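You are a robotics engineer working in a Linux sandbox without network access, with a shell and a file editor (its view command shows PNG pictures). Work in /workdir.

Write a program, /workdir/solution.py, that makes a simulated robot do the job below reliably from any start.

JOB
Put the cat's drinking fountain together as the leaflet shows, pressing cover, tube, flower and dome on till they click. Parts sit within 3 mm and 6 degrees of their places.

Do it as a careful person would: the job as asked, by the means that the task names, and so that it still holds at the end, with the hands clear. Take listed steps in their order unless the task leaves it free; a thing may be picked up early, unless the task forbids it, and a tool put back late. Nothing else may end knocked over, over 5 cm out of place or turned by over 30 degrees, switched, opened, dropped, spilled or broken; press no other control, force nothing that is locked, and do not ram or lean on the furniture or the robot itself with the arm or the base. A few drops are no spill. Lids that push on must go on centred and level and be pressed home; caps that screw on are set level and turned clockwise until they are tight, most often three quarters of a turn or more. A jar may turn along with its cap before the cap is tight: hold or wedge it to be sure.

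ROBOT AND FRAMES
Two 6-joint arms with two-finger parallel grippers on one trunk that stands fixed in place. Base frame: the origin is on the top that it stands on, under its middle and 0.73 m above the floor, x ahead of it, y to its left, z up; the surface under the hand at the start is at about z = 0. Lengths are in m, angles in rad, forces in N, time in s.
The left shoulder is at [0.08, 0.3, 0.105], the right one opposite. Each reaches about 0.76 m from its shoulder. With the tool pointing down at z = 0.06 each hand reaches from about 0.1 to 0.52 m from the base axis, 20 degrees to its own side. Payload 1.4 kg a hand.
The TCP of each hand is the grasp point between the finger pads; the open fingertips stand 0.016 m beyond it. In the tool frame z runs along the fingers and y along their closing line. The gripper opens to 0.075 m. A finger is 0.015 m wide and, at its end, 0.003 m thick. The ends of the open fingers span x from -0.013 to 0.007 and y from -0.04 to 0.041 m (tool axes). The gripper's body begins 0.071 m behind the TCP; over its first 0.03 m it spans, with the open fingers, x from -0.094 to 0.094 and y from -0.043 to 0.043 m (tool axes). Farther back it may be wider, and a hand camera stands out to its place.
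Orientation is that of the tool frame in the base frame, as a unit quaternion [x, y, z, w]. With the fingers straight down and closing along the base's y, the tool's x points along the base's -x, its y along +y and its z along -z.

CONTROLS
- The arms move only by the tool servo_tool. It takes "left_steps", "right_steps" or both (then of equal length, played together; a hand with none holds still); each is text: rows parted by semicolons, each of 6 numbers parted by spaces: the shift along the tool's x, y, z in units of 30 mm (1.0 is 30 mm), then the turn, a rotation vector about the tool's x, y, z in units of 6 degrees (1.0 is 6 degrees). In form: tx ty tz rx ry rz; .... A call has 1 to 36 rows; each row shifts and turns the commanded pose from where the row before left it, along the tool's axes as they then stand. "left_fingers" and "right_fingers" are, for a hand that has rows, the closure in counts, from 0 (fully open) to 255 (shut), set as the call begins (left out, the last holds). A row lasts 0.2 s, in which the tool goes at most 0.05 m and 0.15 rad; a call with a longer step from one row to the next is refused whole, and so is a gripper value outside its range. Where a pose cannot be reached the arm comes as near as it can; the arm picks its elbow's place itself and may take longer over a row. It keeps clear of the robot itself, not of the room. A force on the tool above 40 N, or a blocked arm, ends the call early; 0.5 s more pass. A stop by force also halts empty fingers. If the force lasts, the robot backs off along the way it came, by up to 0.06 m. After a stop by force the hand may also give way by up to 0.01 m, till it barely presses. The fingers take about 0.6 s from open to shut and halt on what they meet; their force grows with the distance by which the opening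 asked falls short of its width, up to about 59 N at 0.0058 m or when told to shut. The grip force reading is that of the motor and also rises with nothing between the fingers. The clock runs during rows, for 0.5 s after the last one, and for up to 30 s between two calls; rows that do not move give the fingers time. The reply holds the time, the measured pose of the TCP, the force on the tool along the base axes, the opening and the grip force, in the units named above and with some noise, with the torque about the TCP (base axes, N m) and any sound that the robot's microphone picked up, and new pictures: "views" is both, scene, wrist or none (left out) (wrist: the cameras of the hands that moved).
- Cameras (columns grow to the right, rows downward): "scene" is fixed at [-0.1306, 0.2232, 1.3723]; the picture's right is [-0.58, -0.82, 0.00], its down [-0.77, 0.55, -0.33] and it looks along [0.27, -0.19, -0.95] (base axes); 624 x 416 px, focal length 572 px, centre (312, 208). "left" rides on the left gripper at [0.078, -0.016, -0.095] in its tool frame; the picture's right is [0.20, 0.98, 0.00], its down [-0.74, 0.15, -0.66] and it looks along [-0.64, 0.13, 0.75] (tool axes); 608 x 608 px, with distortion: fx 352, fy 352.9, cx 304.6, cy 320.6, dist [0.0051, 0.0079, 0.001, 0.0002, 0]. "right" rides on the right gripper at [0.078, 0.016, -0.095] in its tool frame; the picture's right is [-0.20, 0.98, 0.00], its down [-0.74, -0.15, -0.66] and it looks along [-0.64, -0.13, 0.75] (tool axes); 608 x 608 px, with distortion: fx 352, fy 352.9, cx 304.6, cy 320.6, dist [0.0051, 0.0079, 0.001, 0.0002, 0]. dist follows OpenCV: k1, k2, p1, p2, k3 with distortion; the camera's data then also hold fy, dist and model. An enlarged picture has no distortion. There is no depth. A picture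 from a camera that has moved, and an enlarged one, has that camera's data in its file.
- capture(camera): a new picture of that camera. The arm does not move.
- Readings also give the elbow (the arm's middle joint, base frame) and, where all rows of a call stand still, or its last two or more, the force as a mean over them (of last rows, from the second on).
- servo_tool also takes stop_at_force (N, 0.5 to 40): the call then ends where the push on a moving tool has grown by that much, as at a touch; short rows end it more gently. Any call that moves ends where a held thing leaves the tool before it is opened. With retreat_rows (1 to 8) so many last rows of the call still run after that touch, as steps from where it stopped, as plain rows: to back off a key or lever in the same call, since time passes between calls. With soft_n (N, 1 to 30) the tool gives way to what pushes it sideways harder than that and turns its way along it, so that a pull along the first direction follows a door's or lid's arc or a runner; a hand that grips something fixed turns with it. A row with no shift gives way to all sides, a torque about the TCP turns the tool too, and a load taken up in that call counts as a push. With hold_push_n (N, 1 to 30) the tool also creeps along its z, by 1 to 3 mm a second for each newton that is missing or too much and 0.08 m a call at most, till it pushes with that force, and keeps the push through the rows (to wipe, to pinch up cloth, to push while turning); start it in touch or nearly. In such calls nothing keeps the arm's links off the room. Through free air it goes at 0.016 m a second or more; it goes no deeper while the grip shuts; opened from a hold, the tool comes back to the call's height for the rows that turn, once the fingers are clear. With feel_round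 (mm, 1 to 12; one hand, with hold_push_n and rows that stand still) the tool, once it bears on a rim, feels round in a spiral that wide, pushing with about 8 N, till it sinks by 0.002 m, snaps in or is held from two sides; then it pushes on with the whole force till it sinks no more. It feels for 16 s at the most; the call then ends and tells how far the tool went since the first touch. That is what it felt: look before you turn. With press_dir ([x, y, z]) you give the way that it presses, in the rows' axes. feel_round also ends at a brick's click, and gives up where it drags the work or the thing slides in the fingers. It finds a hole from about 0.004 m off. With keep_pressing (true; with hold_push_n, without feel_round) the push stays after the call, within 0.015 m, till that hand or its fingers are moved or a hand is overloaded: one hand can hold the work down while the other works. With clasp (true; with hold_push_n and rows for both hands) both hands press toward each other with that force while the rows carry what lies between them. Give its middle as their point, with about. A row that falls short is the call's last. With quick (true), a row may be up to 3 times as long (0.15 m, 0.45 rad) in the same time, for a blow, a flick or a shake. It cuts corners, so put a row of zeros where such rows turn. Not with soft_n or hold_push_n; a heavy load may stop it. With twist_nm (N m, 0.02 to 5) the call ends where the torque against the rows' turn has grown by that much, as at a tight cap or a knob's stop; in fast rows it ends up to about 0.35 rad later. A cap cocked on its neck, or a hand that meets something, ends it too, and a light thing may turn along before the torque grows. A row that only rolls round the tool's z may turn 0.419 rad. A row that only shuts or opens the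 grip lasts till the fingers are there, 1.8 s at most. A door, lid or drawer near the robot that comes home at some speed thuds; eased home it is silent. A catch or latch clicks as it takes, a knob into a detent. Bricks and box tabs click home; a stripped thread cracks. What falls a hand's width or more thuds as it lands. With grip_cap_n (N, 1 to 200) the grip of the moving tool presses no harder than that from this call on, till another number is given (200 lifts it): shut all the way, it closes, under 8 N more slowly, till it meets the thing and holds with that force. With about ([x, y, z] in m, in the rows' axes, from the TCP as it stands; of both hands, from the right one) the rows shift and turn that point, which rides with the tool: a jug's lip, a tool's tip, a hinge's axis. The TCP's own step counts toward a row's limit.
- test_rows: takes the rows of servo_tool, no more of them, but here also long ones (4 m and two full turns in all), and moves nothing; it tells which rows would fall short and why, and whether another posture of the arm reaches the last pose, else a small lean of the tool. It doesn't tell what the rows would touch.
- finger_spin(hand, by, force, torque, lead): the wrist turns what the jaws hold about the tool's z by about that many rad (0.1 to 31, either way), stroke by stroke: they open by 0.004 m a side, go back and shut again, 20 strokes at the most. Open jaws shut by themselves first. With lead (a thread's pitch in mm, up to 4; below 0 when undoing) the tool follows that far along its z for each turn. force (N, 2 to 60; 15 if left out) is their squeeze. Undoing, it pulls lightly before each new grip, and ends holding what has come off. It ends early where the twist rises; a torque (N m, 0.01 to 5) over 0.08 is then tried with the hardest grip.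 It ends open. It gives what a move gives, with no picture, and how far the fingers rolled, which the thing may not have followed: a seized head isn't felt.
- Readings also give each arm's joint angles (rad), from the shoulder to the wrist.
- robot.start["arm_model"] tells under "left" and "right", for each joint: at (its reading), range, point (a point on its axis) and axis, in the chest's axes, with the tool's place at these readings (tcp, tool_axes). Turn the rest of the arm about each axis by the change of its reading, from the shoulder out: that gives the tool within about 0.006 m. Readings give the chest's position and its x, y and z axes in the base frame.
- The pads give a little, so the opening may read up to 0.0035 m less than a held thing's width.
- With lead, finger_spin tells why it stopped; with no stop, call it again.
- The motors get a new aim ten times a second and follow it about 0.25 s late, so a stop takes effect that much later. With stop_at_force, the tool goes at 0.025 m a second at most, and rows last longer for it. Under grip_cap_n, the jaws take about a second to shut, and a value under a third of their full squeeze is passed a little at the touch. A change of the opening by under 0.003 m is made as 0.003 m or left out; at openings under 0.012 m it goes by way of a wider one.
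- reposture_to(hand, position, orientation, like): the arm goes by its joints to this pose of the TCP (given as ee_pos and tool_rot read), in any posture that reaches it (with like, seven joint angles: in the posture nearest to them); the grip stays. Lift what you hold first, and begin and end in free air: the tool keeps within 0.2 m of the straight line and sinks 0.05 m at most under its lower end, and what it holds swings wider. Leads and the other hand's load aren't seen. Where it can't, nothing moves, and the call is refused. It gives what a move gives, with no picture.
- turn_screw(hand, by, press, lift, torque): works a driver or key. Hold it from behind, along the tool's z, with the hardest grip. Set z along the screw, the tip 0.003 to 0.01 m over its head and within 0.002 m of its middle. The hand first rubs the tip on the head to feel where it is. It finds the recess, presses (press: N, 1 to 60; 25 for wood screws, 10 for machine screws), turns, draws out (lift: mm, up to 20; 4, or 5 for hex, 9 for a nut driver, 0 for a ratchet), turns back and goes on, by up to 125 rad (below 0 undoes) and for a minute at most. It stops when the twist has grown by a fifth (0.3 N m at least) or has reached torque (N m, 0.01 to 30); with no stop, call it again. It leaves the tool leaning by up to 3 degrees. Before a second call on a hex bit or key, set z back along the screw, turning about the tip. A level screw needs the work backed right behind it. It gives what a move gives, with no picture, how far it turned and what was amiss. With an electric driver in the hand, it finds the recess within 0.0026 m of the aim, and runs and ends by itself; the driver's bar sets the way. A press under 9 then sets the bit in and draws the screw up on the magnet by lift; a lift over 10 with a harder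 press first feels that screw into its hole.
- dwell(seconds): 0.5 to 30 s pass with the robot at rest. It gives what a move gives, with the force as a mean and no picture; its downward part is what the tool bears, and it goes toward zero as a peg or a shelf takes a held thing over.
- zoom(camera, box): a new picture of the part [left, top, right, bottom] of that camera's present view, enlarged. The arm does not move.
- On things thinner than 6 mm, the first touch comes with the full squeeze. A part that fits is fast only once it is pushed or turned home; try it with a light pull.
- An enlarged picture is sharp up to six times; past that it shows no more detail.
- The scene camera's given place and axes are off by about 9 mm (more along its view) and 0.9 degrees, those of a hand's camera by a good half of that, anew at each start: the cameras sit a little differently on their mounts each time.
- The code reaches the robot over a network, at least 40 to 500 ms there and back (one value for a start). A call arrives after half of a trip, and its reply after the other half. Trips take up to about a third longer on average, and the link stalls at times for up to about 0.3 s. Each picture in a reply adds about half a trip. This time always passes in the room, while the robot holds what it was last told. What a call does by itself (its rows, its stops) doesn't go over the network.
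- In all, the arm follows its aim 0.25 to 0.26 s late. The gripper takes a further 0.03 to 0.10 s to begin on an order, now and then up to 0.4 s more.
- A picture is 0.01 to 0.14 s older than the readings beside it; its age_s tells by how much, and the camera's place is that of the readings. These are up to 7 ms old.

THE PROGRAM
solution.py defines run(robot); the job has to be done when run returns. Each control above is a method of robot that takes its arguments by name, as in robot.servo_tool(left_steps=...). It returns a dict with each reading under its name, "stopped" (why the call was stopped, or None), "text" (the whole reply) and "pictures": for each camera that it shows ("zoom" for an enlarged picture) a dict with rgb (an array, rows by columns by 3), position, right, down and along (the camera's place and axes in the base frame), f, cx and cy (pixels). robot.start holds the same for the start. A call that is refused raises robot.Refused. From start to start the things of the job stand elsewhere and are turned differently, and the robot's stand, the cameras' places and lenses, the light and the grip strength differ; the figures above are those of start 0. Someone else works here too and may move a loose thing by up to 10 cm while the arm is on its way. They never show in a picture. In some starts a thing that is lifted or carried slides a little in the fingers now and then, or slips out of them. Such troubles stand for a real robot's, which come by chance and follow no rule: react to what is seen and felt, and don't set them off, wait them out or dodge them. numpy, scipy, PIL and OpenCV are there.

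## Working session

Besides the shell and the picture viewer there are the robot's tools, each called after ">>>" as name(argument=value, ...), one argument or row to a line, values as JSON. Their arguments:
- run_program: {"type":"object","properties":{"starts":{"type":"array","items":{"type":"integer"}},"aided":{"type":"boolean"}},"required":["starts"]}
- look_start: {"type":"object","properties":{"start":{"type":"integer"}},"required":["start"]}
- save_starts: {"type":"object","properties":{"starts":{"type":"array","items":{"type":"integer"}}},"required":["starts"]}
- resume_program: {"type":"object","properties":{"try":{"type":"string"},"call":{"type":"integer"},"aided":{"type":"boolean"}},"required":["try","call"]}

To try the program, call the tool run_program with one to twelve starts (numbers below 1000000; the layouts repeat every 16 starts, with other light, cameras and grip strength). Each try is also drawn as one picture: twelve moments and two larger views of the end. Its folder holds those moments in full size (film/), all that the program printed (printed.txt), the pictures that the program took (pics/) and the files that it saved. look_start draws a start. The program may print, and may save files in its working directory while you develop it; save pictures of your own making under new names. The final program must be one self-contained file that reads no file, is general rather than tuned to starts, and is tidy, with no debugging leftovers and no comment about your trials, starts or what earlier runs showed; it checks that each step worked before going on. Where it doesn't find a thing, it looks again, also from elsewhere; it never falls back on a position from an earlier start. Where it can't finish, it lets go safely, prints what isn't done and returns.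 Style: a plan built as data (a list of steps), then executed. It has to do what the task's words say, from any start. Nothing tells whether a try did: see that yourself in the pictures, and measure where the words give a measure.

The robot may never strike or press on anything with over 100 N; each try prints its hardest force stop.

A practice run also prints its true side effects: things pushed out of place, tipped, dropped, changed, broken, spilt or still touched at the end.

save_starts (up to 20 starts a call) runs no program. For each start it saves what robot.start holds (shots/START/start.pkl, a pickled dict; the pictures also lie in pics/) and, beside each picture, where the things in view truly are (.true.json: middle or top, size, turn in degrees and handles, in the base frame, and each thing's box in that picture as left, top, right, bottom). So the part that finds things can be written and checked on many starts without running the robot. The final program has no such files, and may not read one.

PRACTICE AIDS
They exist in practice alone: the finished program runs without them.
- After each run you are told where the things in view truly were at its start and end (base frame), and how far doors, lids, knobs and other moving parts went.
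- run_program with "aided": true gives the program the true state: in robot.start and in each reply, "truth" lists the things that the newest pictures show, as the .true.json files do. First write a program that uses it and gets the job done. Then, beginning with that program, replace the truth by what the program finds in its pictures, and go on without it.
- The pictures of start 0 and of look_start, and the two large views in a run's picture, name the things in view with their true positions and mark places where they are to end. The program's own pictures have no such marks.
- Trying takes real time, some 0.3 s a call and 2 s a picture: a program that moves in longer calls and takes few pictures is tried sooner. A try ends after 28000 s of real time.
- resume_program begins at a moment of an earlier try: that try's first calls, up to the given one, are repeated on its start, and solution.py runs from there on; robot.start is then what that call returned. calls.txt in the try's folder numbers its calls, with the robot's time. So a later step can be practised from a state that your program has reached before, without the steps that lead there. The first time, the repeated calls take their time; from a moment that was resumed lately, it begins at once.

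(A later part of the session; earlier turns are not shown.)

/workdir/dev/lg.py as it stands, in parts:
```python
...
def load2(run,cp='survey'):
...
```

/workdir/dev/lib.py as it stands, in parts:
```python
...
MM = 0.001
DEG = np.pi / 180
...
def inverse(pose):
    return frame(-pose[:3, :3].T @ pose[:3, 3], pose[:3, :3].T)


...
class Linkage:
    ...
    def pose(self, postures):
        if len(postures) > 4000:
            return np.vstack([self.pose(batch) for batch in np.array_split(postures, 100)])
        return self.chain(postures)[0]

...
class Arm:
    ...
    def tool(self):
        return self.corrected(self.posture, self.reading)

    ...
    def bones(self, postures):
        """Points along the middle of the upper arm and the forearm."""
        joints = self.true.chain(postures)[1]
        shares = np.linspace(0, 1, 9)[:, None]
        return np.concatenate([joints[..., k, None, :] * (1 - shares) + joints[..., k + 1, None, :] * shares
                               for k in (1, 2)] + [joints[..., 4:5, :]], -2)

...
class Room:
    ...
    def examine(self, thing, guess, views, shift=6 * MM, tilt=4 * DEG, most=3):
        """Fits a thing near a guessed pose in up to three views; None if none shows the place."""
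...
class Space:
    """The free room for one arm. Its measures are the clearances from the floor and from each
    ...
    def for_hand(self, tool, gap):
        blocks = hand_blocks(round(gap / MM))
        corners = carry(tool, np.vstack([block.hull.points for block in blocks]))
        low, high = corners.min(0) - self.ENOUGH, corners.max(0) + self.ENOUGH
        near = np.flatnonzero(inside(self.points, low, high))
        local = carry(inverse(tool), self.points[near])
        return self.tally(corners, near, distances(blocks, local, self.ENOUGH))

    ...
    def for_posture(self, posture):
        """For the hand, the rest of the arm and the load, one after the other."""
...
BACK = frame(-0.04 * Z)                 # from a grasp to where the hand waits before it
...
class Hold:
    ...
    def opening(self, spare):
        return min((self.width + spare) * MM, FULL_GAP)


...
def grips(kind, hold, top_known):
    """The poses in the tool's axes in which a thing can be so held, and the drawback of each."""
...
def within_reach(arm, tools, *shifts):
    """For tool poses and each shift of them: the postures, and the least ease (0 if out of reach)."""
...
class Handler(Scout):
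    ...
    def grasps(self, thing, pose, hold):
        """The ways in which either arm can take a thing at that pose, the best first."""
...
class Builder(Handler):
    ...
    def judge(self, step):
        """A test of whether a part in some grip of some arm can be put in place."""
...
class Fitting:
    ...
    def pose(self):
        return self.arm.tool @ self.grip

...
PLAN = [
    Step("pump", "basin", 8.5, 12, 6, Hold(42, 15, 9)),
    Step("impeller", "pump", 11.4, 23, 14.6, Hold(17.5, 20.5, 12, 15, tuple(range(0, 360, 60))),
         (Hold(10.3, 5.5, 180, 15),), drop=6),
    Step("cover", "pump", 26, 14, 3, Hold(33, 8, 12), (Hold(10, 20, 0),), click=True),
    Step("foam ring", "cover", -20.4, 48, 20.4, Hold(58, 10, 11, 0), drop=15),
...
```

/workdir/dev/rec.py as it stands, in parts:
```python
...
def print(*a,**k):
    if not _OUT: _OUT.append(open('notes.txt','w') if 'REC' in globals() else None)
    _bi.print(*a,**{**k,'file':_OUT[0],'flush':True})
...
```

```bash
cd /workdir; awk '/STEP dish/{f=1} f; /STEP first/{exit}' runs/041_start136/notes.txt | cut -c1-260 > /tmp/a.txt; wc -l /tmp/a.txt; grep -v " test " /tmp/a.txt | head -30; grep " test " /tmp/a.txt | sed 's/^#[0-9]* t[0-9]* //; s/short by.*//' | sort | uniq -c | sort -rn | head -30; cat dev/x8.py; cat dev/t68.py
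```

```text
22 /tmp/a.txt
#927 t1687 STEP dish True real 6767 cpu 374 rss 374
   truth [([0.374, -0.015, 0.072], 0)]
CHECKPOINT dish call 927
#934 t1705 inspect filter sup 0.56 n143 err[-1.3  0.8  0.2] tilt 11.7/12 pic 124
first filter: there is no way to the first filter
#967 t1766 inspect dish sup 0.73 n509 err[-0.6  0.   0.1] tilt 0.2/0 pic 125
#967 t1766 fountain [-0.9 -0.8  0. ]
#973 t1780 inspect filter sup 0.60 n145 err[-1.2  0.9  0. ] tilt 11.6/12 pic 126
first filter: there is no way to the first filter
#1004 t1836 inspect dish sup 0.73 n516 err[-0.4 -0.  -0. ] tilt 0.2/0 pic 127
#1004 t1836 fountain [-0.7 -0.9  0. ]
#1010 t1850 inspect filter sup 0.61 n145 err[-1.2  0.8  0. ] tilt 11.7/12 pic 128
first filter: there is no way to the first filter
#1041 t1906 inspect dish sup 0.73 n509 err[-0.4 -0.   0.1] tilt 0.2/0 pic 129
#1041 t1906 fountain [-0.7 -0.9  0. ]
#1047 t1921 inspect filter sup 0.61 n145 err[-1.2  0.9 -0.2] tilt 11.6/12 pic 130
first filter: there is no way to the first filter
#1078 t1976 inspect dish sup 0.74 n518 err[-0.1  2.2 -0.3] tilt 0.1/0 pic 131
#1078 t1976 fountain [-0.4  1.2  0. ]
#1084 t1991 inspect filter sup 0.60 n144 err[-1.4  0.5  0.1] tilt 11.6/12 pic 132
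first filter: there is no way to the first filter
#1109 t2035 STEP first filter False real 7901 cpu 413 rss 374

def run(robot):
    w=Builder(robot); th=w.room['second filter']; arm=w.arms[1]
    P=np.array([[-0.987, 0.063, -0.15, 0.155], [-0.041, -0.989, -0.144, -0.343], [-0.157, -0.136, 0.978, 0.007], [0.0, 0.0, 0.0, 1.0]]); P[:3,:3]=upright(P[:3,:3])
    w.room.board.pose=frame([.33,-.015,0]); print(arm.told.points.round(3).tolist())
    holds=[FILTER[0]]+[Hold(50,5,10,12,(90+side,270+side),tuple(polar(45.5,side*DEG)-(37,0))) for side in (-30,45,60,75)]
    sp=Space(w.room,arm,[],alone=True)
    for hold in holds:
        arm.set_fingers(hold.opening(8))
        options,drawbacks=grips(th.kind,hold,False); tools=P@np.linalg.inv(options); k0=tools[:,2,2]<-0.55; tools=tools[k0]
        q,ok=arm.true.solve(tools); ahead=tools[:,:3,3]-(tools@BACK)[:,:3,3]; h,e=within_reach(arm,tools@BACK,ahead,ahead+0.025*Z)
        print(hold.spins)
        ks=np.flatnonzero(e>0); seen=[]
        for k in ks:
            if any(np.abs(tools[k,:3,:3]-s).max()<1e-3 for s in seen): continue
            seen.append(tools[k,:3,:3])
            up=arm.true.solve(shifted(tools[k]@BACK,0.04*Z+0.04*X),h[k])[0][0]
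            text=robot.test_rows(**arm.steps(arm.rows([up,h[k],q[k]],np.inf)[0]))['text']
            c=sp.for_hand(tools[k],hold.opening(8))/MM
            print('  z',tools[k,:3,2].round(2),'x',tools[k,:3,0].round(1),'floor %.0f foot %.0f fence %.0f'%(c[0],c[3],c[-1]),re.sub(r'\s+',' ',text)[11:110] if 'row ' in text and 'every' not in text else 'OK')
exec(open('mock.py').read().split('for s_ in map')[0])
w=synth(8); M=Mock(w,0); name='second filter'; step=[s for s in PLAN if s.part==name][0]; th=w.room[name]
for s in PLAN[:PLAN.index(step)]: w.room[s.part].pose=w.homes(s)[0]; w.room[s.part].fitted=True
hold=step.hold; arm=w.arms[1]
options,drawbacks=grips(th.kind,hold,False); tools=th.pose@np.linalg.inv(options); tools=tools[tools[:,2,2]<-0.55]
q,ok=arm.true.solve(tools); ahead=tools[:,:3,3]-(tools@BACK)[:,:3,3]; h,e=within_reach(arm,tools@BACK,ahead,ahead+0.025*Z)
col=robot_clouds()[2]
for k in np.flatnonzero(e>0)[::2]:
    L=carry(inverse(tools[k]),col); d=[b.distance(L) for b in hand_blocks(12)]; b=int(np.argmin([x.min() for x in d])); i=d[b].argmin()
    print(tools[k,:3,2].round(2).tolist(),tools[k,:3,0].round(0),'block',b,'%.0f'%(d[b][i]/MM),'world',col[i]/MM,'local',L[i]/MM,[round(x.min()/MM) for x in d])
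```

```bash
cd /workdir; ls runs | tail -30; cat runs/040_*/printed.txt | cut -c1-220 | head -60
```

```text
038_start104
038_start107
038_start108
038_start96
038_start97
038_start98
038_start99
039_start112
039_start115
039_start116
039_start119
039_start121
039_start122
039_start124
039_start125
039_start126
039_start127
040_start8
041_start129
041_start130
041_start132
041_start133
041_start134
041_start135
041_start136
041_start138
041_start139
041_start141
041_start142
041_start143
[[0.06, -0.3, 0.064], [0.08, -0.3, 0.105], [0.197, -0.298, 0.342], [0.449, -0.296, 0.358], [0.486, -0.296, 0.283], [0.445, -0.296, 0.249]]
(90, 270)
  z [ 0.16 -0.12 -0.98] x [-0.   1.  -0.1] floor 13 foot -15 fence 12 would fall short: row 2, 3 (row 2: the arm would meet the robot's body; short by 0.021 m and 0.0 ra
  z [ 0.16 -0.17 -0.97] x [-0.   1.  -0.2] floor 13 foot -17 fence 12 would fall short: row 2, 3 (row 2: the arm would meet the robot's body; short by 0.023 m and 0.0 ra
  z [ 0.16 -0.06 -0.99] x [-0.   1.  -0.1] floor 13 foot -15 fence 13 would fall short: row 2, 3 (row 2: the arm would meet the robot's body; short by 0.017 m and 0.0 ra
  z [ 0.16 -0.22 -0.96] x [-0.   1.  -0.2] floor 12 foot -17 fence 11 would fall short: row 2, 3 (row 2: the arm would meet the robot's body; short by 0.027 m and 0.0 ra
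  z [ 0.16 -0.01 -0.99] x [-0.  1. -0.] floor 13 foot -15 fence 14 would fall short: row 2, 3 (row 2: the arm would meet the robot's body; short by 0.013 m and 0.0 ra
  z [ 0.16 -0.29 -0.94] x [ 0.   1.  -0.3] floor 12 foot -17 fence 11 would fall short: row 2, 3 (row 2: the arm would meet the robot's body; short by 0.029 m and 0.0 ra
  z [ 0.15  0.06 -0.99] x [-0.   1.   0.1] floor 13 foot -15 fence 13 would fall short: row 2, 3 (row 2: the arm would meet the robot's body; short by 0.007 m and 0.0 ra
  z [ 0.16 -0.37 -0.92] x [ 0.   0.9 -0.4] floor 13 foot -18 fence 11 would fall short: row 2, 3 (row 2: the arm would meet the robot's body; short by 0.032 m and 0.0 ra
  z [ 0.15  0.14 -0.98] x [-0.1  1.   0.1] floor 13 foot -14 fence 13 would fall short: row 3 (row 3: the arm would meet the robot's body; short by 0.022 m and 0.0 rad; 
  z [ 0.14  0.26 -0.95] x [-0.1  1.   0.3] floor 12 foot -12 fence 12 OK
  z [ 0.16  0.02 -0.99] x [ 0. -1. -0.] floor 13 foot -17 fence 13 would fall short: row 2, 3 (row 2: the arm would meet the robot's body; short by 0.029 m and 0.0 ra
  z [ 0.1   0.62 -0.78] x [-0.1  0.8  0.6] floor 12 foot 3 fence -22 OK
  z [ 0.16 -0.37 -0.92] x [-0.  -0.9  0.4] floor 13 foot -18 fence 13 would fall short: row 2, 3 (row 2: the arm would meet the robot's body; short by 0.027 m and 0.0 ra
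  z [ 0.13  0.4  -0.91] x [-0.1  0.9  0.4] floor 12 foot -12 fence 11 OK
  z [ 0.16 -0.12 -0.98] x [ 0.  -1.   0.1] floor 13 foot -18 fence 13 would fall short: row 2, 3 (row 2: the arm would meet the robot's body; short by 0.029 m and 0.0 ra
(60, 240)
  z [ 0.07 -0.01 -1.  ] x [0.5 0.9 0. ] floor 3 foot -18 fence 7 would fall short: row 2, 3 (row 2: the arm would meet the robot's body; short by 0.042 m and 0.0 ra
  z [ 0.22  0.29 -0.93] x [-0.4 -0.8 -0.4] floor 2 foot -14 fence 7 would fall short: row 2, 3 (row 2: the arm would meet the robot's body; short by 0.045 m and 0.0 ra
  z [ 0.05 -0.06 -1.  ] x [ 0.5  0.9 -0. ] floor 3 foot -16 fence 7 would fall short: row 2, 3 (row 2: the arm would meet the robot's body; short by 0.04 m and 0.0 rad
  z [ 0.24  0.34 -0.91] x [-0.4 -0.8 -0.4] floor 1 foot -14 fence 8 would fall short: row 2, 3 (row 2: the arm would meet the robot's body; short by 0.045 m and 0.0 ra
  z [ 0.1   0.04 -0.99] x [0.5 0.9 0.1] floor 3 foot -16 fence 7 would fall short: row 2, 3 (row 2: the arm would meet the robot's body; short by 0.042 m and 0.0 ra
  z [ 0.2   0.25 -0.95] x [-0.4 -0.9 -0.3] floor 2 foot -11 fence 7 would fall short: row 2, 3 (row 2: the arm would meet the robot's body; short by 0.044 m and 0.0 ra
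  z [ 0.02 -0.1  -0.99] x [ 0.5  0.9 -0.1] floor 3 foot -18 fence 7 would fall short: row 2, 3 (row 2: the arm would meet the robot's body; short by 0.039 m and 0.0 ra
  z [ 0.12  0.08 -0.99] x [0.4 0.9 0.1] floor 3 foot -17 fence 7 would fall short: row 2, 3 (row 2: the arm would meet the robot's body; short by 0.042 m and 0.0 ra
  z [ 0.18  0.2  -0.96] x [-0.4 -0.9 -0.3] floor 2 foot -10 fence 7 would fall short: row 2, 3 (row 2: the arm would meet the robot's body; short by 0.043 m and 0.0 ra
  z [-0.01 -0.16 -0.99] x [ 0.5  0.9 -0.2] floor 3 foot -17 fence 7 would fall short: row 2, 3 (row 2: the arm would meet the robot's body; short by 0.038 m and 0.0 ra
  z [ 0.15  0.14 -0.98] x [0.4 0.9 0.2] floor 4 foot -16 fence 7 would fall short: row 2, 3 (row 2: the arm would meet the robot's body; short by 0.04 m and 0.0 rad
  z [ 0.15  0.14 -0.98] x [-0.4 -0.9 -0.2] floor 4 foot -11 fence 7 would fall short: row 2, 3 (row 2: the arm would meet the robot's body; short by 0.039 m and 0.0 ra
  z [-0.05 -0.24 -0.97] x [ 0.5  0.9 -0.2] floor 2 foot -15 fence 7 would fall short: row 2, 3 (row 2: the arm would meet the robot's body; short by 0.034 m and 0.0 ra
  z [ 0.19  0.22 -0.96] x [0.4 0.9 0.3] floor 4 foot -18 fence 7 would fall short: row 2, 3 (row 2: the arm would meet the robot's body; short by 0.04 m and 0.0 rad
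  z [ 0.11  0.07 -0.99] x [-0.5 -0.9 -0.1] floor 5 foot -11 fence 7 would fall short: row 2, 3 (row 2: the arm would meet the robot's body; short by 0.035 m and 0.0 ra
(135, 315)
  z [ 0.28  0.03 -0.96] x [-0.7  0.7 -0.2] floor -3 foot -27 fence 8 would fall short: row 2, 3 (row 2: the arm would meet the robot's body; short by 0.046 m and 0.0 ra
  z [ 0.31 -0.01 -0.95] x [-0.7  0.7 -0.2] floor -3 foot -27 fence 8 would fall short: row 2, 3 (row 2: the arm would meet the robot's body; short by 0.052 m and 0.0 ra
  z [ 0.24  0.06 -0.97] x [-0.7  0.7 -0.1] floor -2 foot -27 fence 8 would fall short: row 2, 3 (row 2: the arm would meet the robot's body; short by 0.04 m and 0.0 rad
  z [ 0.35 -0.05 -0.94] x [-0.7  0.7 -0.3] floor -3 foot -27 fence 8 would fall short: row 2, 3 (row 2: the arm would meet the robot's body; short by 0.057 m and 0.0 ra
  z [ 0.2   0.1  -0.97] x [-0.7  0.7 -0.1] floor -2 foot -27 fence 8 would fall short: row 2, 3 (row 2: the arm would meet the robot's body; short by 0.033 m and 0.0 ra
  z [ 0.39 -0.09 -0.91] x [-0.6  0.7 -0.3] floor -3 foot -26 fence 8 would fall short: row 1, 2, 3 (row 1: the arm would meet the robot's body; short by 0.008 m and 0.0
  z [ 0.15  0.14 -0.98] x [-0.7  0.7 -0. ] floor 0 foot -26 fence 7 would fall short: row 2, 3 (row 2: the arm would meet the robot's body; short by 0.022 m and 0.0 ra
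  z [ 0.45 -0.15 -0.88] x [-0.6  0.7 -0.4] floor -4 foot -26 fence 8 would fall short: row 1, 2, 3 (row 1: the arm would meet the robot's body; short by 0.014 m and 0.0
  z [ 0.52 -0.23 -0.82] x [-0.5  0.6 -0.5] floor -4 foot -25 fence 8 would fall short: row 1, 2, 3 (row 1: the arm would meet the robot's body; short by 0.024 m and 0.1
  z [ 0.59 -0.32 -0.74] x [-0.5  0.6 -0.6] floor -5 foot -20 fence 8 would fall short: row 1, 2, 3 (row 1: the arm would meet the robot's body; short by 0.041 m and 0.1
(150, 330)
  z [ 0.3   0.06 -0.95] x [-0.8  0.5 -0.2] floor -2 foot -24 fence 10 would fall short: row 2, 3 (row 2: the arm would meet the robot's body; short by 0.048 m and 0.0 ra
  z [ 0.35  0.04 -0.94] x [-0.8  0.5 -0.3] floor -2 foot -25 fence 10 would fall short: row 1, 2, 3 (row 1: the arm would meet the robot's body; short by 0.003 m and 0.0
  z [ 0.26  0.09 -0.96] x [-0.9  0.5 -0.2] floor -2 foot -22 fence 8 would fall short: row 2, 3 (row 2: the arm would meet the robot's body; short by 0.036 m and 0.0 ra
  z [ 0.39  0.01 -0.92] x [-0.8  0.5 -0.3] floor -3 foot -26 fence 10 would fall short: row 1, 2, 3 (row 1: the arm would meet the robot's body; short by 0.017 m and 0.0
  z [ 0.21  0.11 -0.97] x [-0.9  0.5 -0.1] floor -2 foot -20 fence 4 would fall short: row 2, 3 (row 2: the arm would meet the robot's body; short by 0.026 m and 0.0 ra
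  z [ 0.44 -0.02 -0.9 ] x [-0.8  0.5 -0.4] floor -3 foot -26 fence 10 would fall short: row 1, 2, 3 (row 1: the arm would meet the robot's body; short by 0.03 m and 0.08
  z [ 0.15  0.14 -0.98] x [-0.9  0.5 -0.1] floor -1 foot -17 fence 1 would fall short: row 2, 3 (row 2: the arm would meet the robot's body; short by 0.012 m and 0.0 ra
  z [ 0.51 -0.06 -0.86] x [-0.7  0.5 -0.5] floor -3 foot -27 fence 10 would fall short: row 1, 2, 3 (row 1: the arm would meet the robot's body; short by 0.042 m and 0.1
  z [ 0.07  0.18 -0.98] x [-0.9  0.4  0. ] floor -1 foot -14 fence -1 would fall short: row 3 (row 3: the arm would meet the robot's body; short by 0.035 m and 0.0 rad; 
  z [ 0.6  -0.12 -0.79] x [-0.7  0.5 -0.6] floor -4 foot -27 fence 10 would fall short: row 1, 2, 3 (row 1: the arm would meet the robot's body; short by 0.057 m and 0.2
  z [-0.04  0.24 -0.97] x [-0.9  0.4  0.1] floor -2 foot -3 fence -6 would fall short: row 3 (row 3: the arm would meet the robot's body; short by 0.006 m and 0.0 rad; 
  z [ 0.68 -0.18 -0.71] x [-0.6  0.4 -0.7] floor -8 foot -27 fence 10 would fall short: row 1, 2, 3 (row 1: the arm would meet the robot's body; short by 0.072 m and 0.2
  z [-0.39  0.38 -0.84] x [-0.8  0.3  0.5] floor -3 foot 22 fence -34 would fall short: row 1 (row 1: joint 4 at its end (1 is at the shoulder); short by 0.057 m and 0.2
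  z [-0.16  0.29 -0.94] x [-0.9  0.4  0.3] floor -2 foot 8 fence -13 OK
  z [ 0.44 -0.02 -0.9 ] x [ 0.8 -0.5  0.4] floor -3 foot -25 fence 5 would fall short: row 1, 2, 3 (row 1: joint 6 at its end (1 is at the shoulder); short by 0.051 m a
```

```bash
cd /workdir/dev; cat lg.py; cat > t72.py <<'E'
from lg import *
w,V,R=load2('041_start136','dish'); room=w.room
step=[s for s in PLAN if s.part=='first filter'][0]; th=room['first filter']; print(th.pose.round(3))
suits=w.judge(step)
for g in w.grasps(th,th.pose,step.hold)[:14]:
    arm=g.arm; tool=th.pose@inverse(g.grip); sp=Space(room,arm); arm.gap=g.opening
    c=sp.for_posture(g.posture)/MM; n=len(c)//2
    print(arm.name,'%.2f'%g.merit,suits(arm,g.grip),tool[:3,2].round(2),tool[:3,0].round(1),'hand',c[:5],c[n-2:n],'arm',c[n:n+5],c[-2:])
E
python t72.py
```

```text
from geo import *
import glob,sys,os
np.set_printoptions(precision=2,suppress=True,linewidth=170)
U=np.array([MM,MM,MM,DEG,DEG,DEG])
exec(open('/workdir/dev/rec.py').read())
class Dummy: pass
def load(run,cp=None):
    """worker, and list of (call, view maker, truth) for all pictures of a run"""
    d=glob.glob(f'/workdir/runs/{run}')[0]; log=pickle.load(open(d+'/log.pkl','rb'))
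    cp=glob.glob(f'/workdir/runs/{cp}')[0] if cp else d+'/cp_survey.pkl'
    w=restore(Builder,Dummy(),cp); n0=pickle.load(open(cp,'rb'))['n'] if not cp.startswith(d) else 0
    for a in w.arms: a.held=None
    out={}; tr=dict(pickle.load(open(cp,'rb'))['truth']); last=None
    for i,(name,kw,r) in enumerate(log):
        for t in r.get('truth') or []: tr[t['name'],t['centre'][1]>0 if t['name']=='carbon filter' else 0]=t
        if 'left_ee_pos' in r and name!='start': last=r
        if name in('zoom','capture') and last is not None:
            def mk(r=r,kw=kw,last=last):
                for a in w.arms: a.read(last)
                a=w.arms[kw['camera']=='right']; return a.view_of(list(r['pictures'].values())[0])
            out[i+n0]=(mk,dict(tr))
    return w,out
def tru(tr,kind): return [t for t in tr.values() if NAMES.get(t['name'])==kind][0]

def records(d):
    with open(d+'/log.pks','rb') as f:
        while True:
            try: yield pickle.load(f)
            except Exception: return
def unpack(p): return {**p,'rgb':cv2.imdecode(p['rgb'],1)}
def load2(run,cp='survey'):
    d=glob.glob(f'/workdir/runs/{run}')[0]; w=restore(Builder,Dummy(),(glob.glob(f'/workdir/runs/{cp}.pkl') or [d+f'/cp_{cp}.pkl'])[0])
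    out={}; tr={}; last=None; R={}
    for n,name,kw,r in records(d):
        for t in r.get('truth') or []: tr[t['name'],t['centre'][1]>0 if t['name']=='carbon filter' else 0]=t
        if 'left_ee_pos' in r: last=r
        R[n]=(name,kw,r)
        if name in('zoom','capture'):
            def mk(r=r,kw=kw,last=last):
                for a in w.arms: a.read(last)
                a=w.arms[kw['camera']=='right']; return a.view_of(unpack(list(r['pictures'].values())[0]))
            out[n]=(mk,dict(tr))
    return w,out,R
[[-1.   0.  -0.2  0.2]
 [-0.  -1.  -0.  -0.3]
 [-0.2  0.   1.   0. ]
 [ 0.   0.   0.   1. ]]
right 0.60 False [ 0.2  0.5 -0.8] [-0.1  0.9  0.5] hand [22. 22. 22. 22. 22.] [ 4.6 22. ] arm [22. 22. 22. 22. 22.] [-15.  22.]
right 0.35 False [ 0.2  0.5 -0.8] [-0.1  0.9  0.5] hand [22. 22. 22. 22. 22.] [ 4.6 22. ] arm [22. 22. 22. 22. 22.] [-15.  22.]
```

```bash
cd /workdir/dev; cat > t72.py <<'E'
from lg import *
w,V,R=load2('041_start136','dish'); room=w.room
step=[s for s in PLAN if s.part=='first filter'][0]; th=room['first filter']
vs=[V[n][0]() for n in sorted(V) if 927<n<=934]; th.pose=room.examine(th,th.pose,vs,3*MM,3*DEG).pose; print(th.pose.round(3).tolist(), room.board.pose.round(3).tolist())
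suits=w.judge(step); hold=step.hold; arm=w.arms[1]
options,drawbacks=grips(th.kind,hold,False); tools=th.pose@np.linalg.inv(options); k0=tools[:,2,2]<-0.55; tools=tools[k0]; options=options[k0]
ahead=tools[:,:3,3]-(tools@BACK)[:,:3,3]; h,e=within_reach(arm,tools@BACK,ahead,ahead+0.025*Z); sp=Space(room,arm,[th],alone=True); arm.gap=hold.opening(8)
for k in np.flatnonzero(e>0):
    c=sp.for_hand(tools[k],hold.opening(8))/MM; c2=sp.for_posture(h[k])/MM; n=len(c)
    if tools[k,1,2]>0.1: print(tools[k,:3,2].round(2).tolist(),tools[k,:3,0].round(1),'ease %.2f'%e[k],suits(arm,options[k]),suits(arm,options[k],False),'floor %.0f foot %.0f fence %.0f'%(c[0],c[3],c[-1]),'hover foot %.0f fence %.0f arm foot %.0f fence %.0f'%(c2[3],c2[n-1],c2[n+3],c2[-1]), 'bones',(arm.bones(h[k])[-2:]/MM).round().tolist())
print(arm.told.points.round(3), arm.told.tool.round(3))
E
python t72.py; ls ../shots | head -30
```

```text
[[-0.978, 0.043, -0.202, 0.155], [-0.042, -0.999, -0.006, -0.343], [-0.202, 0.003, 0.979, 0.008], [0.0, 0.0, 0.0, 1.0]] [[1.0, -0.003, 0.0, 0.328], [0.003, 1.0, 0.0, -0.015], [-0.0, -0.0, 1.0, 0.0], [0.0, 0.0, 0.0, 1.0]]
[0.2, 0.13, -0.97] [-0.1  1.   0.1] ease 1.00 False False floor 13 foot -1 fence 13 hover foot 13 fence 22 arm foot 22 fence 22 bones [[105.0, -420.0, 299.0], [119.0, -453.0, 224.0]]
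[0.2, 0.13, -0.97] [-0.1  1.   0.1] ease 1.00 False False floor 15 foot -1 fence 14 hover foot 14 fence 22 arm foot 22 fence 22 bones [[105.0, -420.0, 301.0], [118.0, -453.0, 225.0]]
[0.15, 0.5, -0.85] [-0.1  0.9  0.5] ease 0.91 False False floor 13 foot 5 fence 10 hover foot 22 fence 6 arm foot 22 fence -12 bones [[125.0, -527.0, 249.0], [127.0, -527.0, 166.0]]
[0.18, 0.26, -0.95] [-0.1  1.   0.3] ease 1.00 False False floor 12 foot -1 fence 12 hover foot 19 fence 22 arm foot 22 fence 22 bones [[112.0, -459.0, 286.0], [120.0, -481.0, 206.0]]
[0.18, 0.26, -0.95] [-0.1  1.   0.3] ease 1.00 False False floor 14 foot -1 fence 14 hover foot 21 fence 22 arm foot 22 fence 22 bones [[112.0, -460.0, 288.0], [120.0, -482.0, 208.0]]
[[ 0.1 -0.3  0.1]
 [ 0.1 -0.3  0.1]
 [ 0.2 -0.3  0.3]
 [ 0.4 -0.3  0.4]
 [ 0.5 -0.3  0.3]
 [ 0.4 -0.3  0.2]] [[-1.   0.  -0.   0.4]
 [ 0.   1.   0.  -0.3]
 [ 0.   0.  -1.   0.1]
 [ 0.   0.   0.   1. ]]
0
1
10
11
12
13
14
15
2
3
4
5
6
7
8
9
```

```bash
cd /workdir; awk '/STEP plate/{f=1} f' runs/041_start133/notes.txt | grep -v " test \|compare\| miss " | cut -c1-170 | head -90; cat dev/ent.py
```

```text
#733 t1481 STEP plate True real 6636 cpu 151 rss 379
   truth [([0.374, -0.015, 0.09], 0)]
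CHECKPOINT plate call 733
#735 t1481 refer 2 [ 1.2  1.  -1.2  0.9  1.1 -0. ]
#741 t1499 inspect flower sup 0.76 n344 err[ 1.8 -2.1  1.4] tilt 0.2/0 pic 166
#746 t1513 take flower sup 0.75 n326 err[ 2.5 -3.1  0.9] tilt 0.4/0 pic 167 [ 0.6 -1.1 -0.6 -0.4  0.4 -0.2]
#749 t1520 reached [-0.1  0.2  0.9  0.  -0.1 -0.1]
#750 t1524 gap 0.0228
#752 t1526 grip flower sup 0.68 n238 err[ 2.3 -3.5  0.5] tilt 0.8/0 pic 168 [-0.7  0.8 -1.7  0.6 -0.1  0.7]
#757 t1538 grip flower sup 0.66 n242 err[-1.2 -2.2  0.9] tilt 0.4/0 pic 169 [ 0.4 -0.7 -0.3  0.1  0.2 -0.1]
#763 t1549 measure [ 0.  -0.  -0.3  0.2  0.  -0.1] to home [ 1.1  0.4 16.9  0.2 -0.3  0.1]
#774 t1576 measure [-0.1  0.1  0.4  0.  -0.   0.1] to home [-0.   0.2 15.8 -0.7 -0.8 -0. ]
#775 t1580 entered [ 0.9 -0.8  8.1 -0.  -0.1  0.1] [-0.7, 1.0, 3.2]
#777 t1580 measure [ 0.1  0.   0.1 -0.  -0.  -0. ] to home [ 1.  -0.8  8.1 -0.  -0.1  0.1]
#785 t1598 measure [-0.1  0.2 -0.2  0.  -0.  -0. ] to home [-0.3  0.4 12.  -0.5 -0.5  0.1]
#786 t1602 entered [-0.1 -0.   8.1 -0.2 -0.1  0. ] [-2.2, 1.5, 1.3]
#788 t1602 measure [ 0.1  0.1  0.1  0.  -0.  -0. ] to home [ 0.   0.1  8.1 -0.2 -0.1  0. ]
#794 t1613 measure [ 0.7  0.3 -0.1 -0.2 -0.2 -0. ] to home [ 0.5 -0.4 17.8 -0.3 -0.4 -0.2]
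#798 t1621 measure [-0.6 -0.5  0.  -0.  -0.  -0. ] to home [-0.8  0.3 14.8 -0.5 -0.6 -0. ]
#799 t1625 entered [ 0.1 -0.2  7.6  0.  -0.1  0.2] [-2.1, 0.1, 2.9]
#801 t1625 measure [-0.4 -0.2  0.1 -0.   0.  -0.1] to home [-0.2 -0.4  7.7 -0.  -0.1  0.1]
#808 t1640 measure [ 0.4  0.2 -0.1 -0.1 -0.1  0. ] to home [ 0.9  0.6 12.8 -0.6 -0.6 -0.2]
#809 t1644 entered [ 1.7  0.2  8.1 -0.1 -0.2  0. ] [-3.1, 3.1, 0.7]
#811 t1644 measure [-0.2 -0.2 -0.  -0.1  0.  -0. ] to home [ 1.6  0.1  8.1 -0.2 -0.1  0. ]
#823 t1673 measure [ 0.3  0.1 -0.4 -0.1 -0.   0. ] to home [-0.5 -0.1 13.3 -0.6 -0.8 -0.1]
#829 t1686 measure [-0.5 -0.1  0.1 -0.  -0.1 -0. ] to home [-2.4  1.  14.  -0.4 -0.5 -0. ]
#832 t1691 measure [-0.1 -0.1  0.1 -0.  -0.   0. ] to home [-1.6  1.  13.6 -0.5 -0.6 -0.1]
#833 t1694 entered [-0.6 -0.1  7.  -0.1  0.   0.1] [-3.2, 1.8, 0.5]
#835 t1694 measure [-0.4 -0.2 -0.   0.   0.  -0. ] to home [-1.  -0.3  7.  -0.1  0.   0.1]
#841 t1706 measure [ 0.3 -0.4  0.1  0.1  0.2 -0. ] to home [-0.1 -0.7 18.9 -0.1  0.1  0.1]
#844 t1710 measure [ 0.3  0.8 -0.3  0.1 -0.   0. ] to home [ 0.4 -0.1 11.4 -0.3 -0.4  0. ]
#847 t1715 measure [-0.  -0.3  0.3 -0.   0.  -0. ] to home [ 0.5 -1.3 13.6 -0.6 -0.6  0.1]
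#848 t1719 entered [ 1.  -2.1  7.9 -0.1 -0.2 -0.1] [-0.9, 0.9, 2.1]
#850 t1719 measure [-0.1  0.4  0.2 -0.  -0.   0. ] to home [ 0.9 -1.7  8.1 -0.1 -0.2 -0. ]
#855 t1728 measure [ 0.7  0.5 -0.4 -0.   0.   0. ] to home [ 1.1  2.1 14.7 -0.8 -0.8  0.1]
#858 t1733 measure [-0.3 -0.5  0.2  0.  -0.  -0. ] to home [ 0.2  0.6 16.5 -0.8 -0.9  0.3]
#861 t1738 measure [-0.2  0.1 -0.3 -0.   0.  -0. ] to home [-0.6  1.7 14.9 -0.5 -0.6 -0.1]
#862 t1741 entered [ 0.3  0.7  7.6 -0.1  0.1 -0. ] [-0.3, 0.3, 3.7]
#864 t1741 measure [-0.2 -0.3  0.5 -0.  -0.  -0. ] to home [ 0.2  0.4  8.1 -0.1  0.  -0. ]
#868 t1747 measure [ 0.1  0.2 -0.2 -0.  -0.  -0. ] to home [-1.1 -1.  11.8 -0.3 -0.3  0. ]
#869 t1751 entered [ 0.2 -1.6  8.  -0.1 -0.1  0. ] [-1.7, 0.6, 2.0]
#871 t1751 measure [-0.4 -0.1  0.1  0.   0.   0. ] to home [-0.2 -1.7  8.1 -0.1 -0.1  0. ]
#877 t1763 measure [ 0.1 -0.2 -0.2 -0.1 -0.1  0. ] to home [ 0.6 -2.3 17.2 -0.4 -0.4  0. ]
flower: the flower does not go onto its seat
#879 t1767 grip flower sup 0.67 n240 err[ 0.5 -0.8  0.4] tilt 0.9/1 pic 220 [-0.3  0.4 -0.  -0.  -0.5  0. ]
#885 t1780 inspect plate sup 0.77 n153 err[ 1.1 -1.7  1.2] tilt 0.2/0 pic 221
#885 t1780 fountain [ 0.5 -1.5  0. ]
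#888 t1784 grip flower sup 0.65 n249 err[-0.1 -0.3  0.2] tilt 0.5/0 pic 222 [ 0.1 -0.7  0.2  0.1  0.1  0. ]
#894 t1791 measure [-0.1  0.2 -0.3  0.4  0.  -0.1] to home [ 0.4 -0.3 14.3  0.3 -0.1 -0.1]
#898 t1799 measure [ 0.2  0.4  0.1  0.   0.  -0. ] to home [-0.1  0.9 12.5 -0.3 -0.5  0.2]
#902 t1806 measure [-0.2 -0.4 -0.  -0.  -0.  -0. ] to home [ 0.1 -0.1 15.1 -0.6 -0.8  0.1]
#903 t1810 entered [ 0.5 -0.4  7.5  0.  -0.  -0.1] [-1.3, 0.8, 2.7]
#905 t1810 measure [-0.2  0.   0.6 -0.  -0.   0. ] to home [ 0.3 -0.4  8.   0.  -0.1 -0.1]
#909 t1817 measure [ 0.4  0.6 -0.5 -0.  -0.   0.1] to home [-0.1  0.1 12.4 -0.6 -0.5 -0. ]
#910 t1821 entered [ 0.9  0.2  7.9 -0.2 -0.   0.1] [-4.1, 1.8, 1.6]
#912 t1821 measure [-0.6 -0.6  0.2 -0.  -0.1 -0. ] to home [ 0.3 -0.5  8.1 -0.3 -0.1  0.1]
#918 t1831 measure [ 0.3 -0.3  0.3 -0.2 -0.2 -0.1] to home [-0.   0.2 19.1 -0.6 -0.4  0.1]
#921 t1836 measure [ 0.1  0.4 -0.5 -0.1 -0.   0. ] to home [ 0.   0.7 11.4 -0.5 -0.4  0. ]
#922 t1840 entered [ 0.4  0.1  7.6 -0.2  0.   0. ] [-3.5, 1.0, 1.1]
#924 t1840 measure [ 0.1  0.1  0.4 -0.  -0.1  0. ] to home [ 0.4  0.2  8.  -0.3 -0.   0.1]
#932 t1857 measure [ 0.4  0.4 -0.1 -0.1 -0.2 -0.1] to home [ 1.7  0.4 17.1 -0.9 -0.9 -0.1]
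#933 t1861 entered [ 3.2 -0.1  7.8 -0.1 -0.1 -0.1] [-4.3, 3.9, 1.5]
#935 t1861 measure [-0.2 -0.5  0.2 -0.1 -0.1  0. ] to home [ 3.  -0.6  8.  -0.2 -0.2 -0. ]
#939 t1867 measure [ 0.7  0.9 -0.3 -0.1 -0.1 -0. ] to home [-0.5  1.7 11.5 -0.4 -0.5  0.1]
#942 t1872 measure [ 0.  -0.3 -0.  -0.1 -0.1 -0.1] to home [-1.2  0.3 12.  -0.6 -0.7 -0.1]
#943 t1876 entered [-0.5  0.1  6.4 -0.2  0.   0. ] [-3.4, 2.1, -0.4]
#945 t1876 measure [-0.6 -0.4  0.  -0.  -0.1 -0. ] to home [-1.1 -0.4  6.4 -0.2 -0.  -0. ]
#951 t1887 measure [ 0.7  0.1  0.1 -0.1  0.1  0.1] to home [-0.9 -0.6 17.6 -0.1  0.  -0. ]
#954 t1892 measure [-0.5 -0.3 -0.4  0.   0.   0. ] to home [ 0.1 -0.8 14.1 -0.4 -0.5  0. ]
#955 t1896 entered [ 0.9 -1.7  7.3 -0.1 -0.1 -0. ] [-1.8, 2.4, 1.7]
#957 t1896 measure [-0.2  0.2  0.8  0.1 -0.   0. ] to home [ 0.7 -1.5  8.1 -0.  -0.1  0. ]
#961 t1903 measure [-0.3 -0.7 -0.5  0.  -0.  -0. ] to home [-0.1  1.3 15.3 -0.6 -0.6 -0.2]
#962 t1907 entered [ 0.5 -0.1  7.7 -0.2 -0.2  0. ] [0.4, -2.0, 5.4]
#964 t1907 measure [-0.1  0.3  0.4 -0.   0.  -0. ] to home [ 0.4  0.2  8.1 -0.2 -0.2  0. ]
#968 t1913 measure [ 1.1  0.5  0.7 -0.1 -0.1 -0. ] to home [-0.1 -0.  14.4 -0.7 -0.6  0.2]
#971 t1918 measure [ 0.2  0.2 -0.8 -0.  -0.  -0. ] to home [-0.3 -0.3 13.  -0.6 -0.7  0. ]
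#974 t1923 measure [-0.6 -0.3 -0.5 -0.  -0.  -0.1] to home [-1.9 -0.5 14.8 -0.7 -0.7 -0.1]
#975 t1927 entered [-1.2 -0.8  2.7  0.4  0.3 -0. ] [-0.7, 2.5, -0.3]
#977 t1927 measure [-0.2 -0.2  0.2 -0.  -0.   0. ] to home [-1.3 -1.   2.9  0.4  0.3 -0. ]
#981 t1941 push 8 False [-1.  -0.3  0.7  0.1 -0.1 -0. ] [3.1, -3.0, 11.1]
#982 t1943 push 13 False [-1.6 -0.3  0.2  0.2 -0.  -0. ] [0.2, -0.4, 12.2]
#983 t1944 push 18 False [-1.8  0.2 -0.7  0.5  0.3  0. ] [-2.4, 1.3, 14.9]
#984 t1946 push 23 False [-2.6  1.4 -2.5  0.9  0.6 -0.1] [-1.6, 1.2, 22.1]
#985 t1948 still [-0.8, 1.1, 20.6]
#986 t1949 push 28 False [-4.   2.1 -5.8  1.4  0.9 -0. ] [1.8, -1.9, 26.1]
#987 t1951 still [2.0, -1.5, 26.4]
#988 t1952   !! None snap
#988 t1952 push 33 True [-4.1  3.1 -9.7  1.9  1.4 -0. ] [-2.4, 1.4, 26.3]
#989 t1954 still [-2.5, 1.7, 26.5]
#990 t1958 set [-0.3 -0.6 -0.3 -0.   0.1 -0.1] [-4.0, 3.2, 1.0]
# python ent.py 'RUNGLOB' part... : true offset of the part from its seat at each 'miss'/'entered'/'set' note
import pickle,sys,glob,re,numpy as np
np.set_printoptions(precision=1,suppress=True,linewidth=170)
N={'pump':('cordless pump','fountain basin',.032),'impeller':('impeller','cordless pump',.041),'cover':('impeller cover','cordless pump',.055),'foam ring':('foam ring','cordless pump',.033),'tube':('riser tube','impeller cover',.086),'dish':('filter dish','riser tube',.072),'first filter':('carbon filter','filter dish',.073),'second filter':('carbon filter','filter dish',.073),'plate':('drinking plate','riser tube',.090),'flower':('flower spout','riser tube',.120),'dome':('flower dome','flower spout',.134)}
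order=list(N)
for d in sorted(glob.glob('/workdir/runs/'+sys.argv[1])):
    T={}; cur={}
    with open(d+'/log.pks','rb') as f:
        while True:
            try: n,name,kw,r=pickle.load(f)
            except Exception: break
            new={}
            for t in r.get('truth') or []:
                if t['name']=='carbon filter' and 'carbon filter' in new and t['centre'][2]<new['carbon filter']['centre'][2]: continue
                new[t['name']]=t
            cur={**cur,**new}; T[n]=cur
    k=0
    for l in open(d+'/notes.txt'):
        m=re.match(r'#(\d+) t\d+ (\w+) (.*)',l)
        if not m:
            if k<len(order) and order[k] in sys.argv[2:] and l.startswith(order[k]+':'): print('   ',l.strip()[:90])
            continue
        if m[2]=='STEP':
            if 'survey' not in l: k+=1
            continue
        if k<len(order) and order[k] in sys.argv[2:] and m[2] in('entered','set'):
            a,b,z=N[order[k]]; n=int(m[1]); t=T[n]; p=T[n-1]
            if a not in t or b not in t: continue
            off=lambda t:(np.array(t[a]['centre'])-[*t[b]['centre'][:2],z])*1e3
            print(d[-3:],order[k],n,m[2],m[3][:62],'| true',off(t),'tilt',t[a]['tilt'],'seat tilt',t[b]['tilt'])
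```

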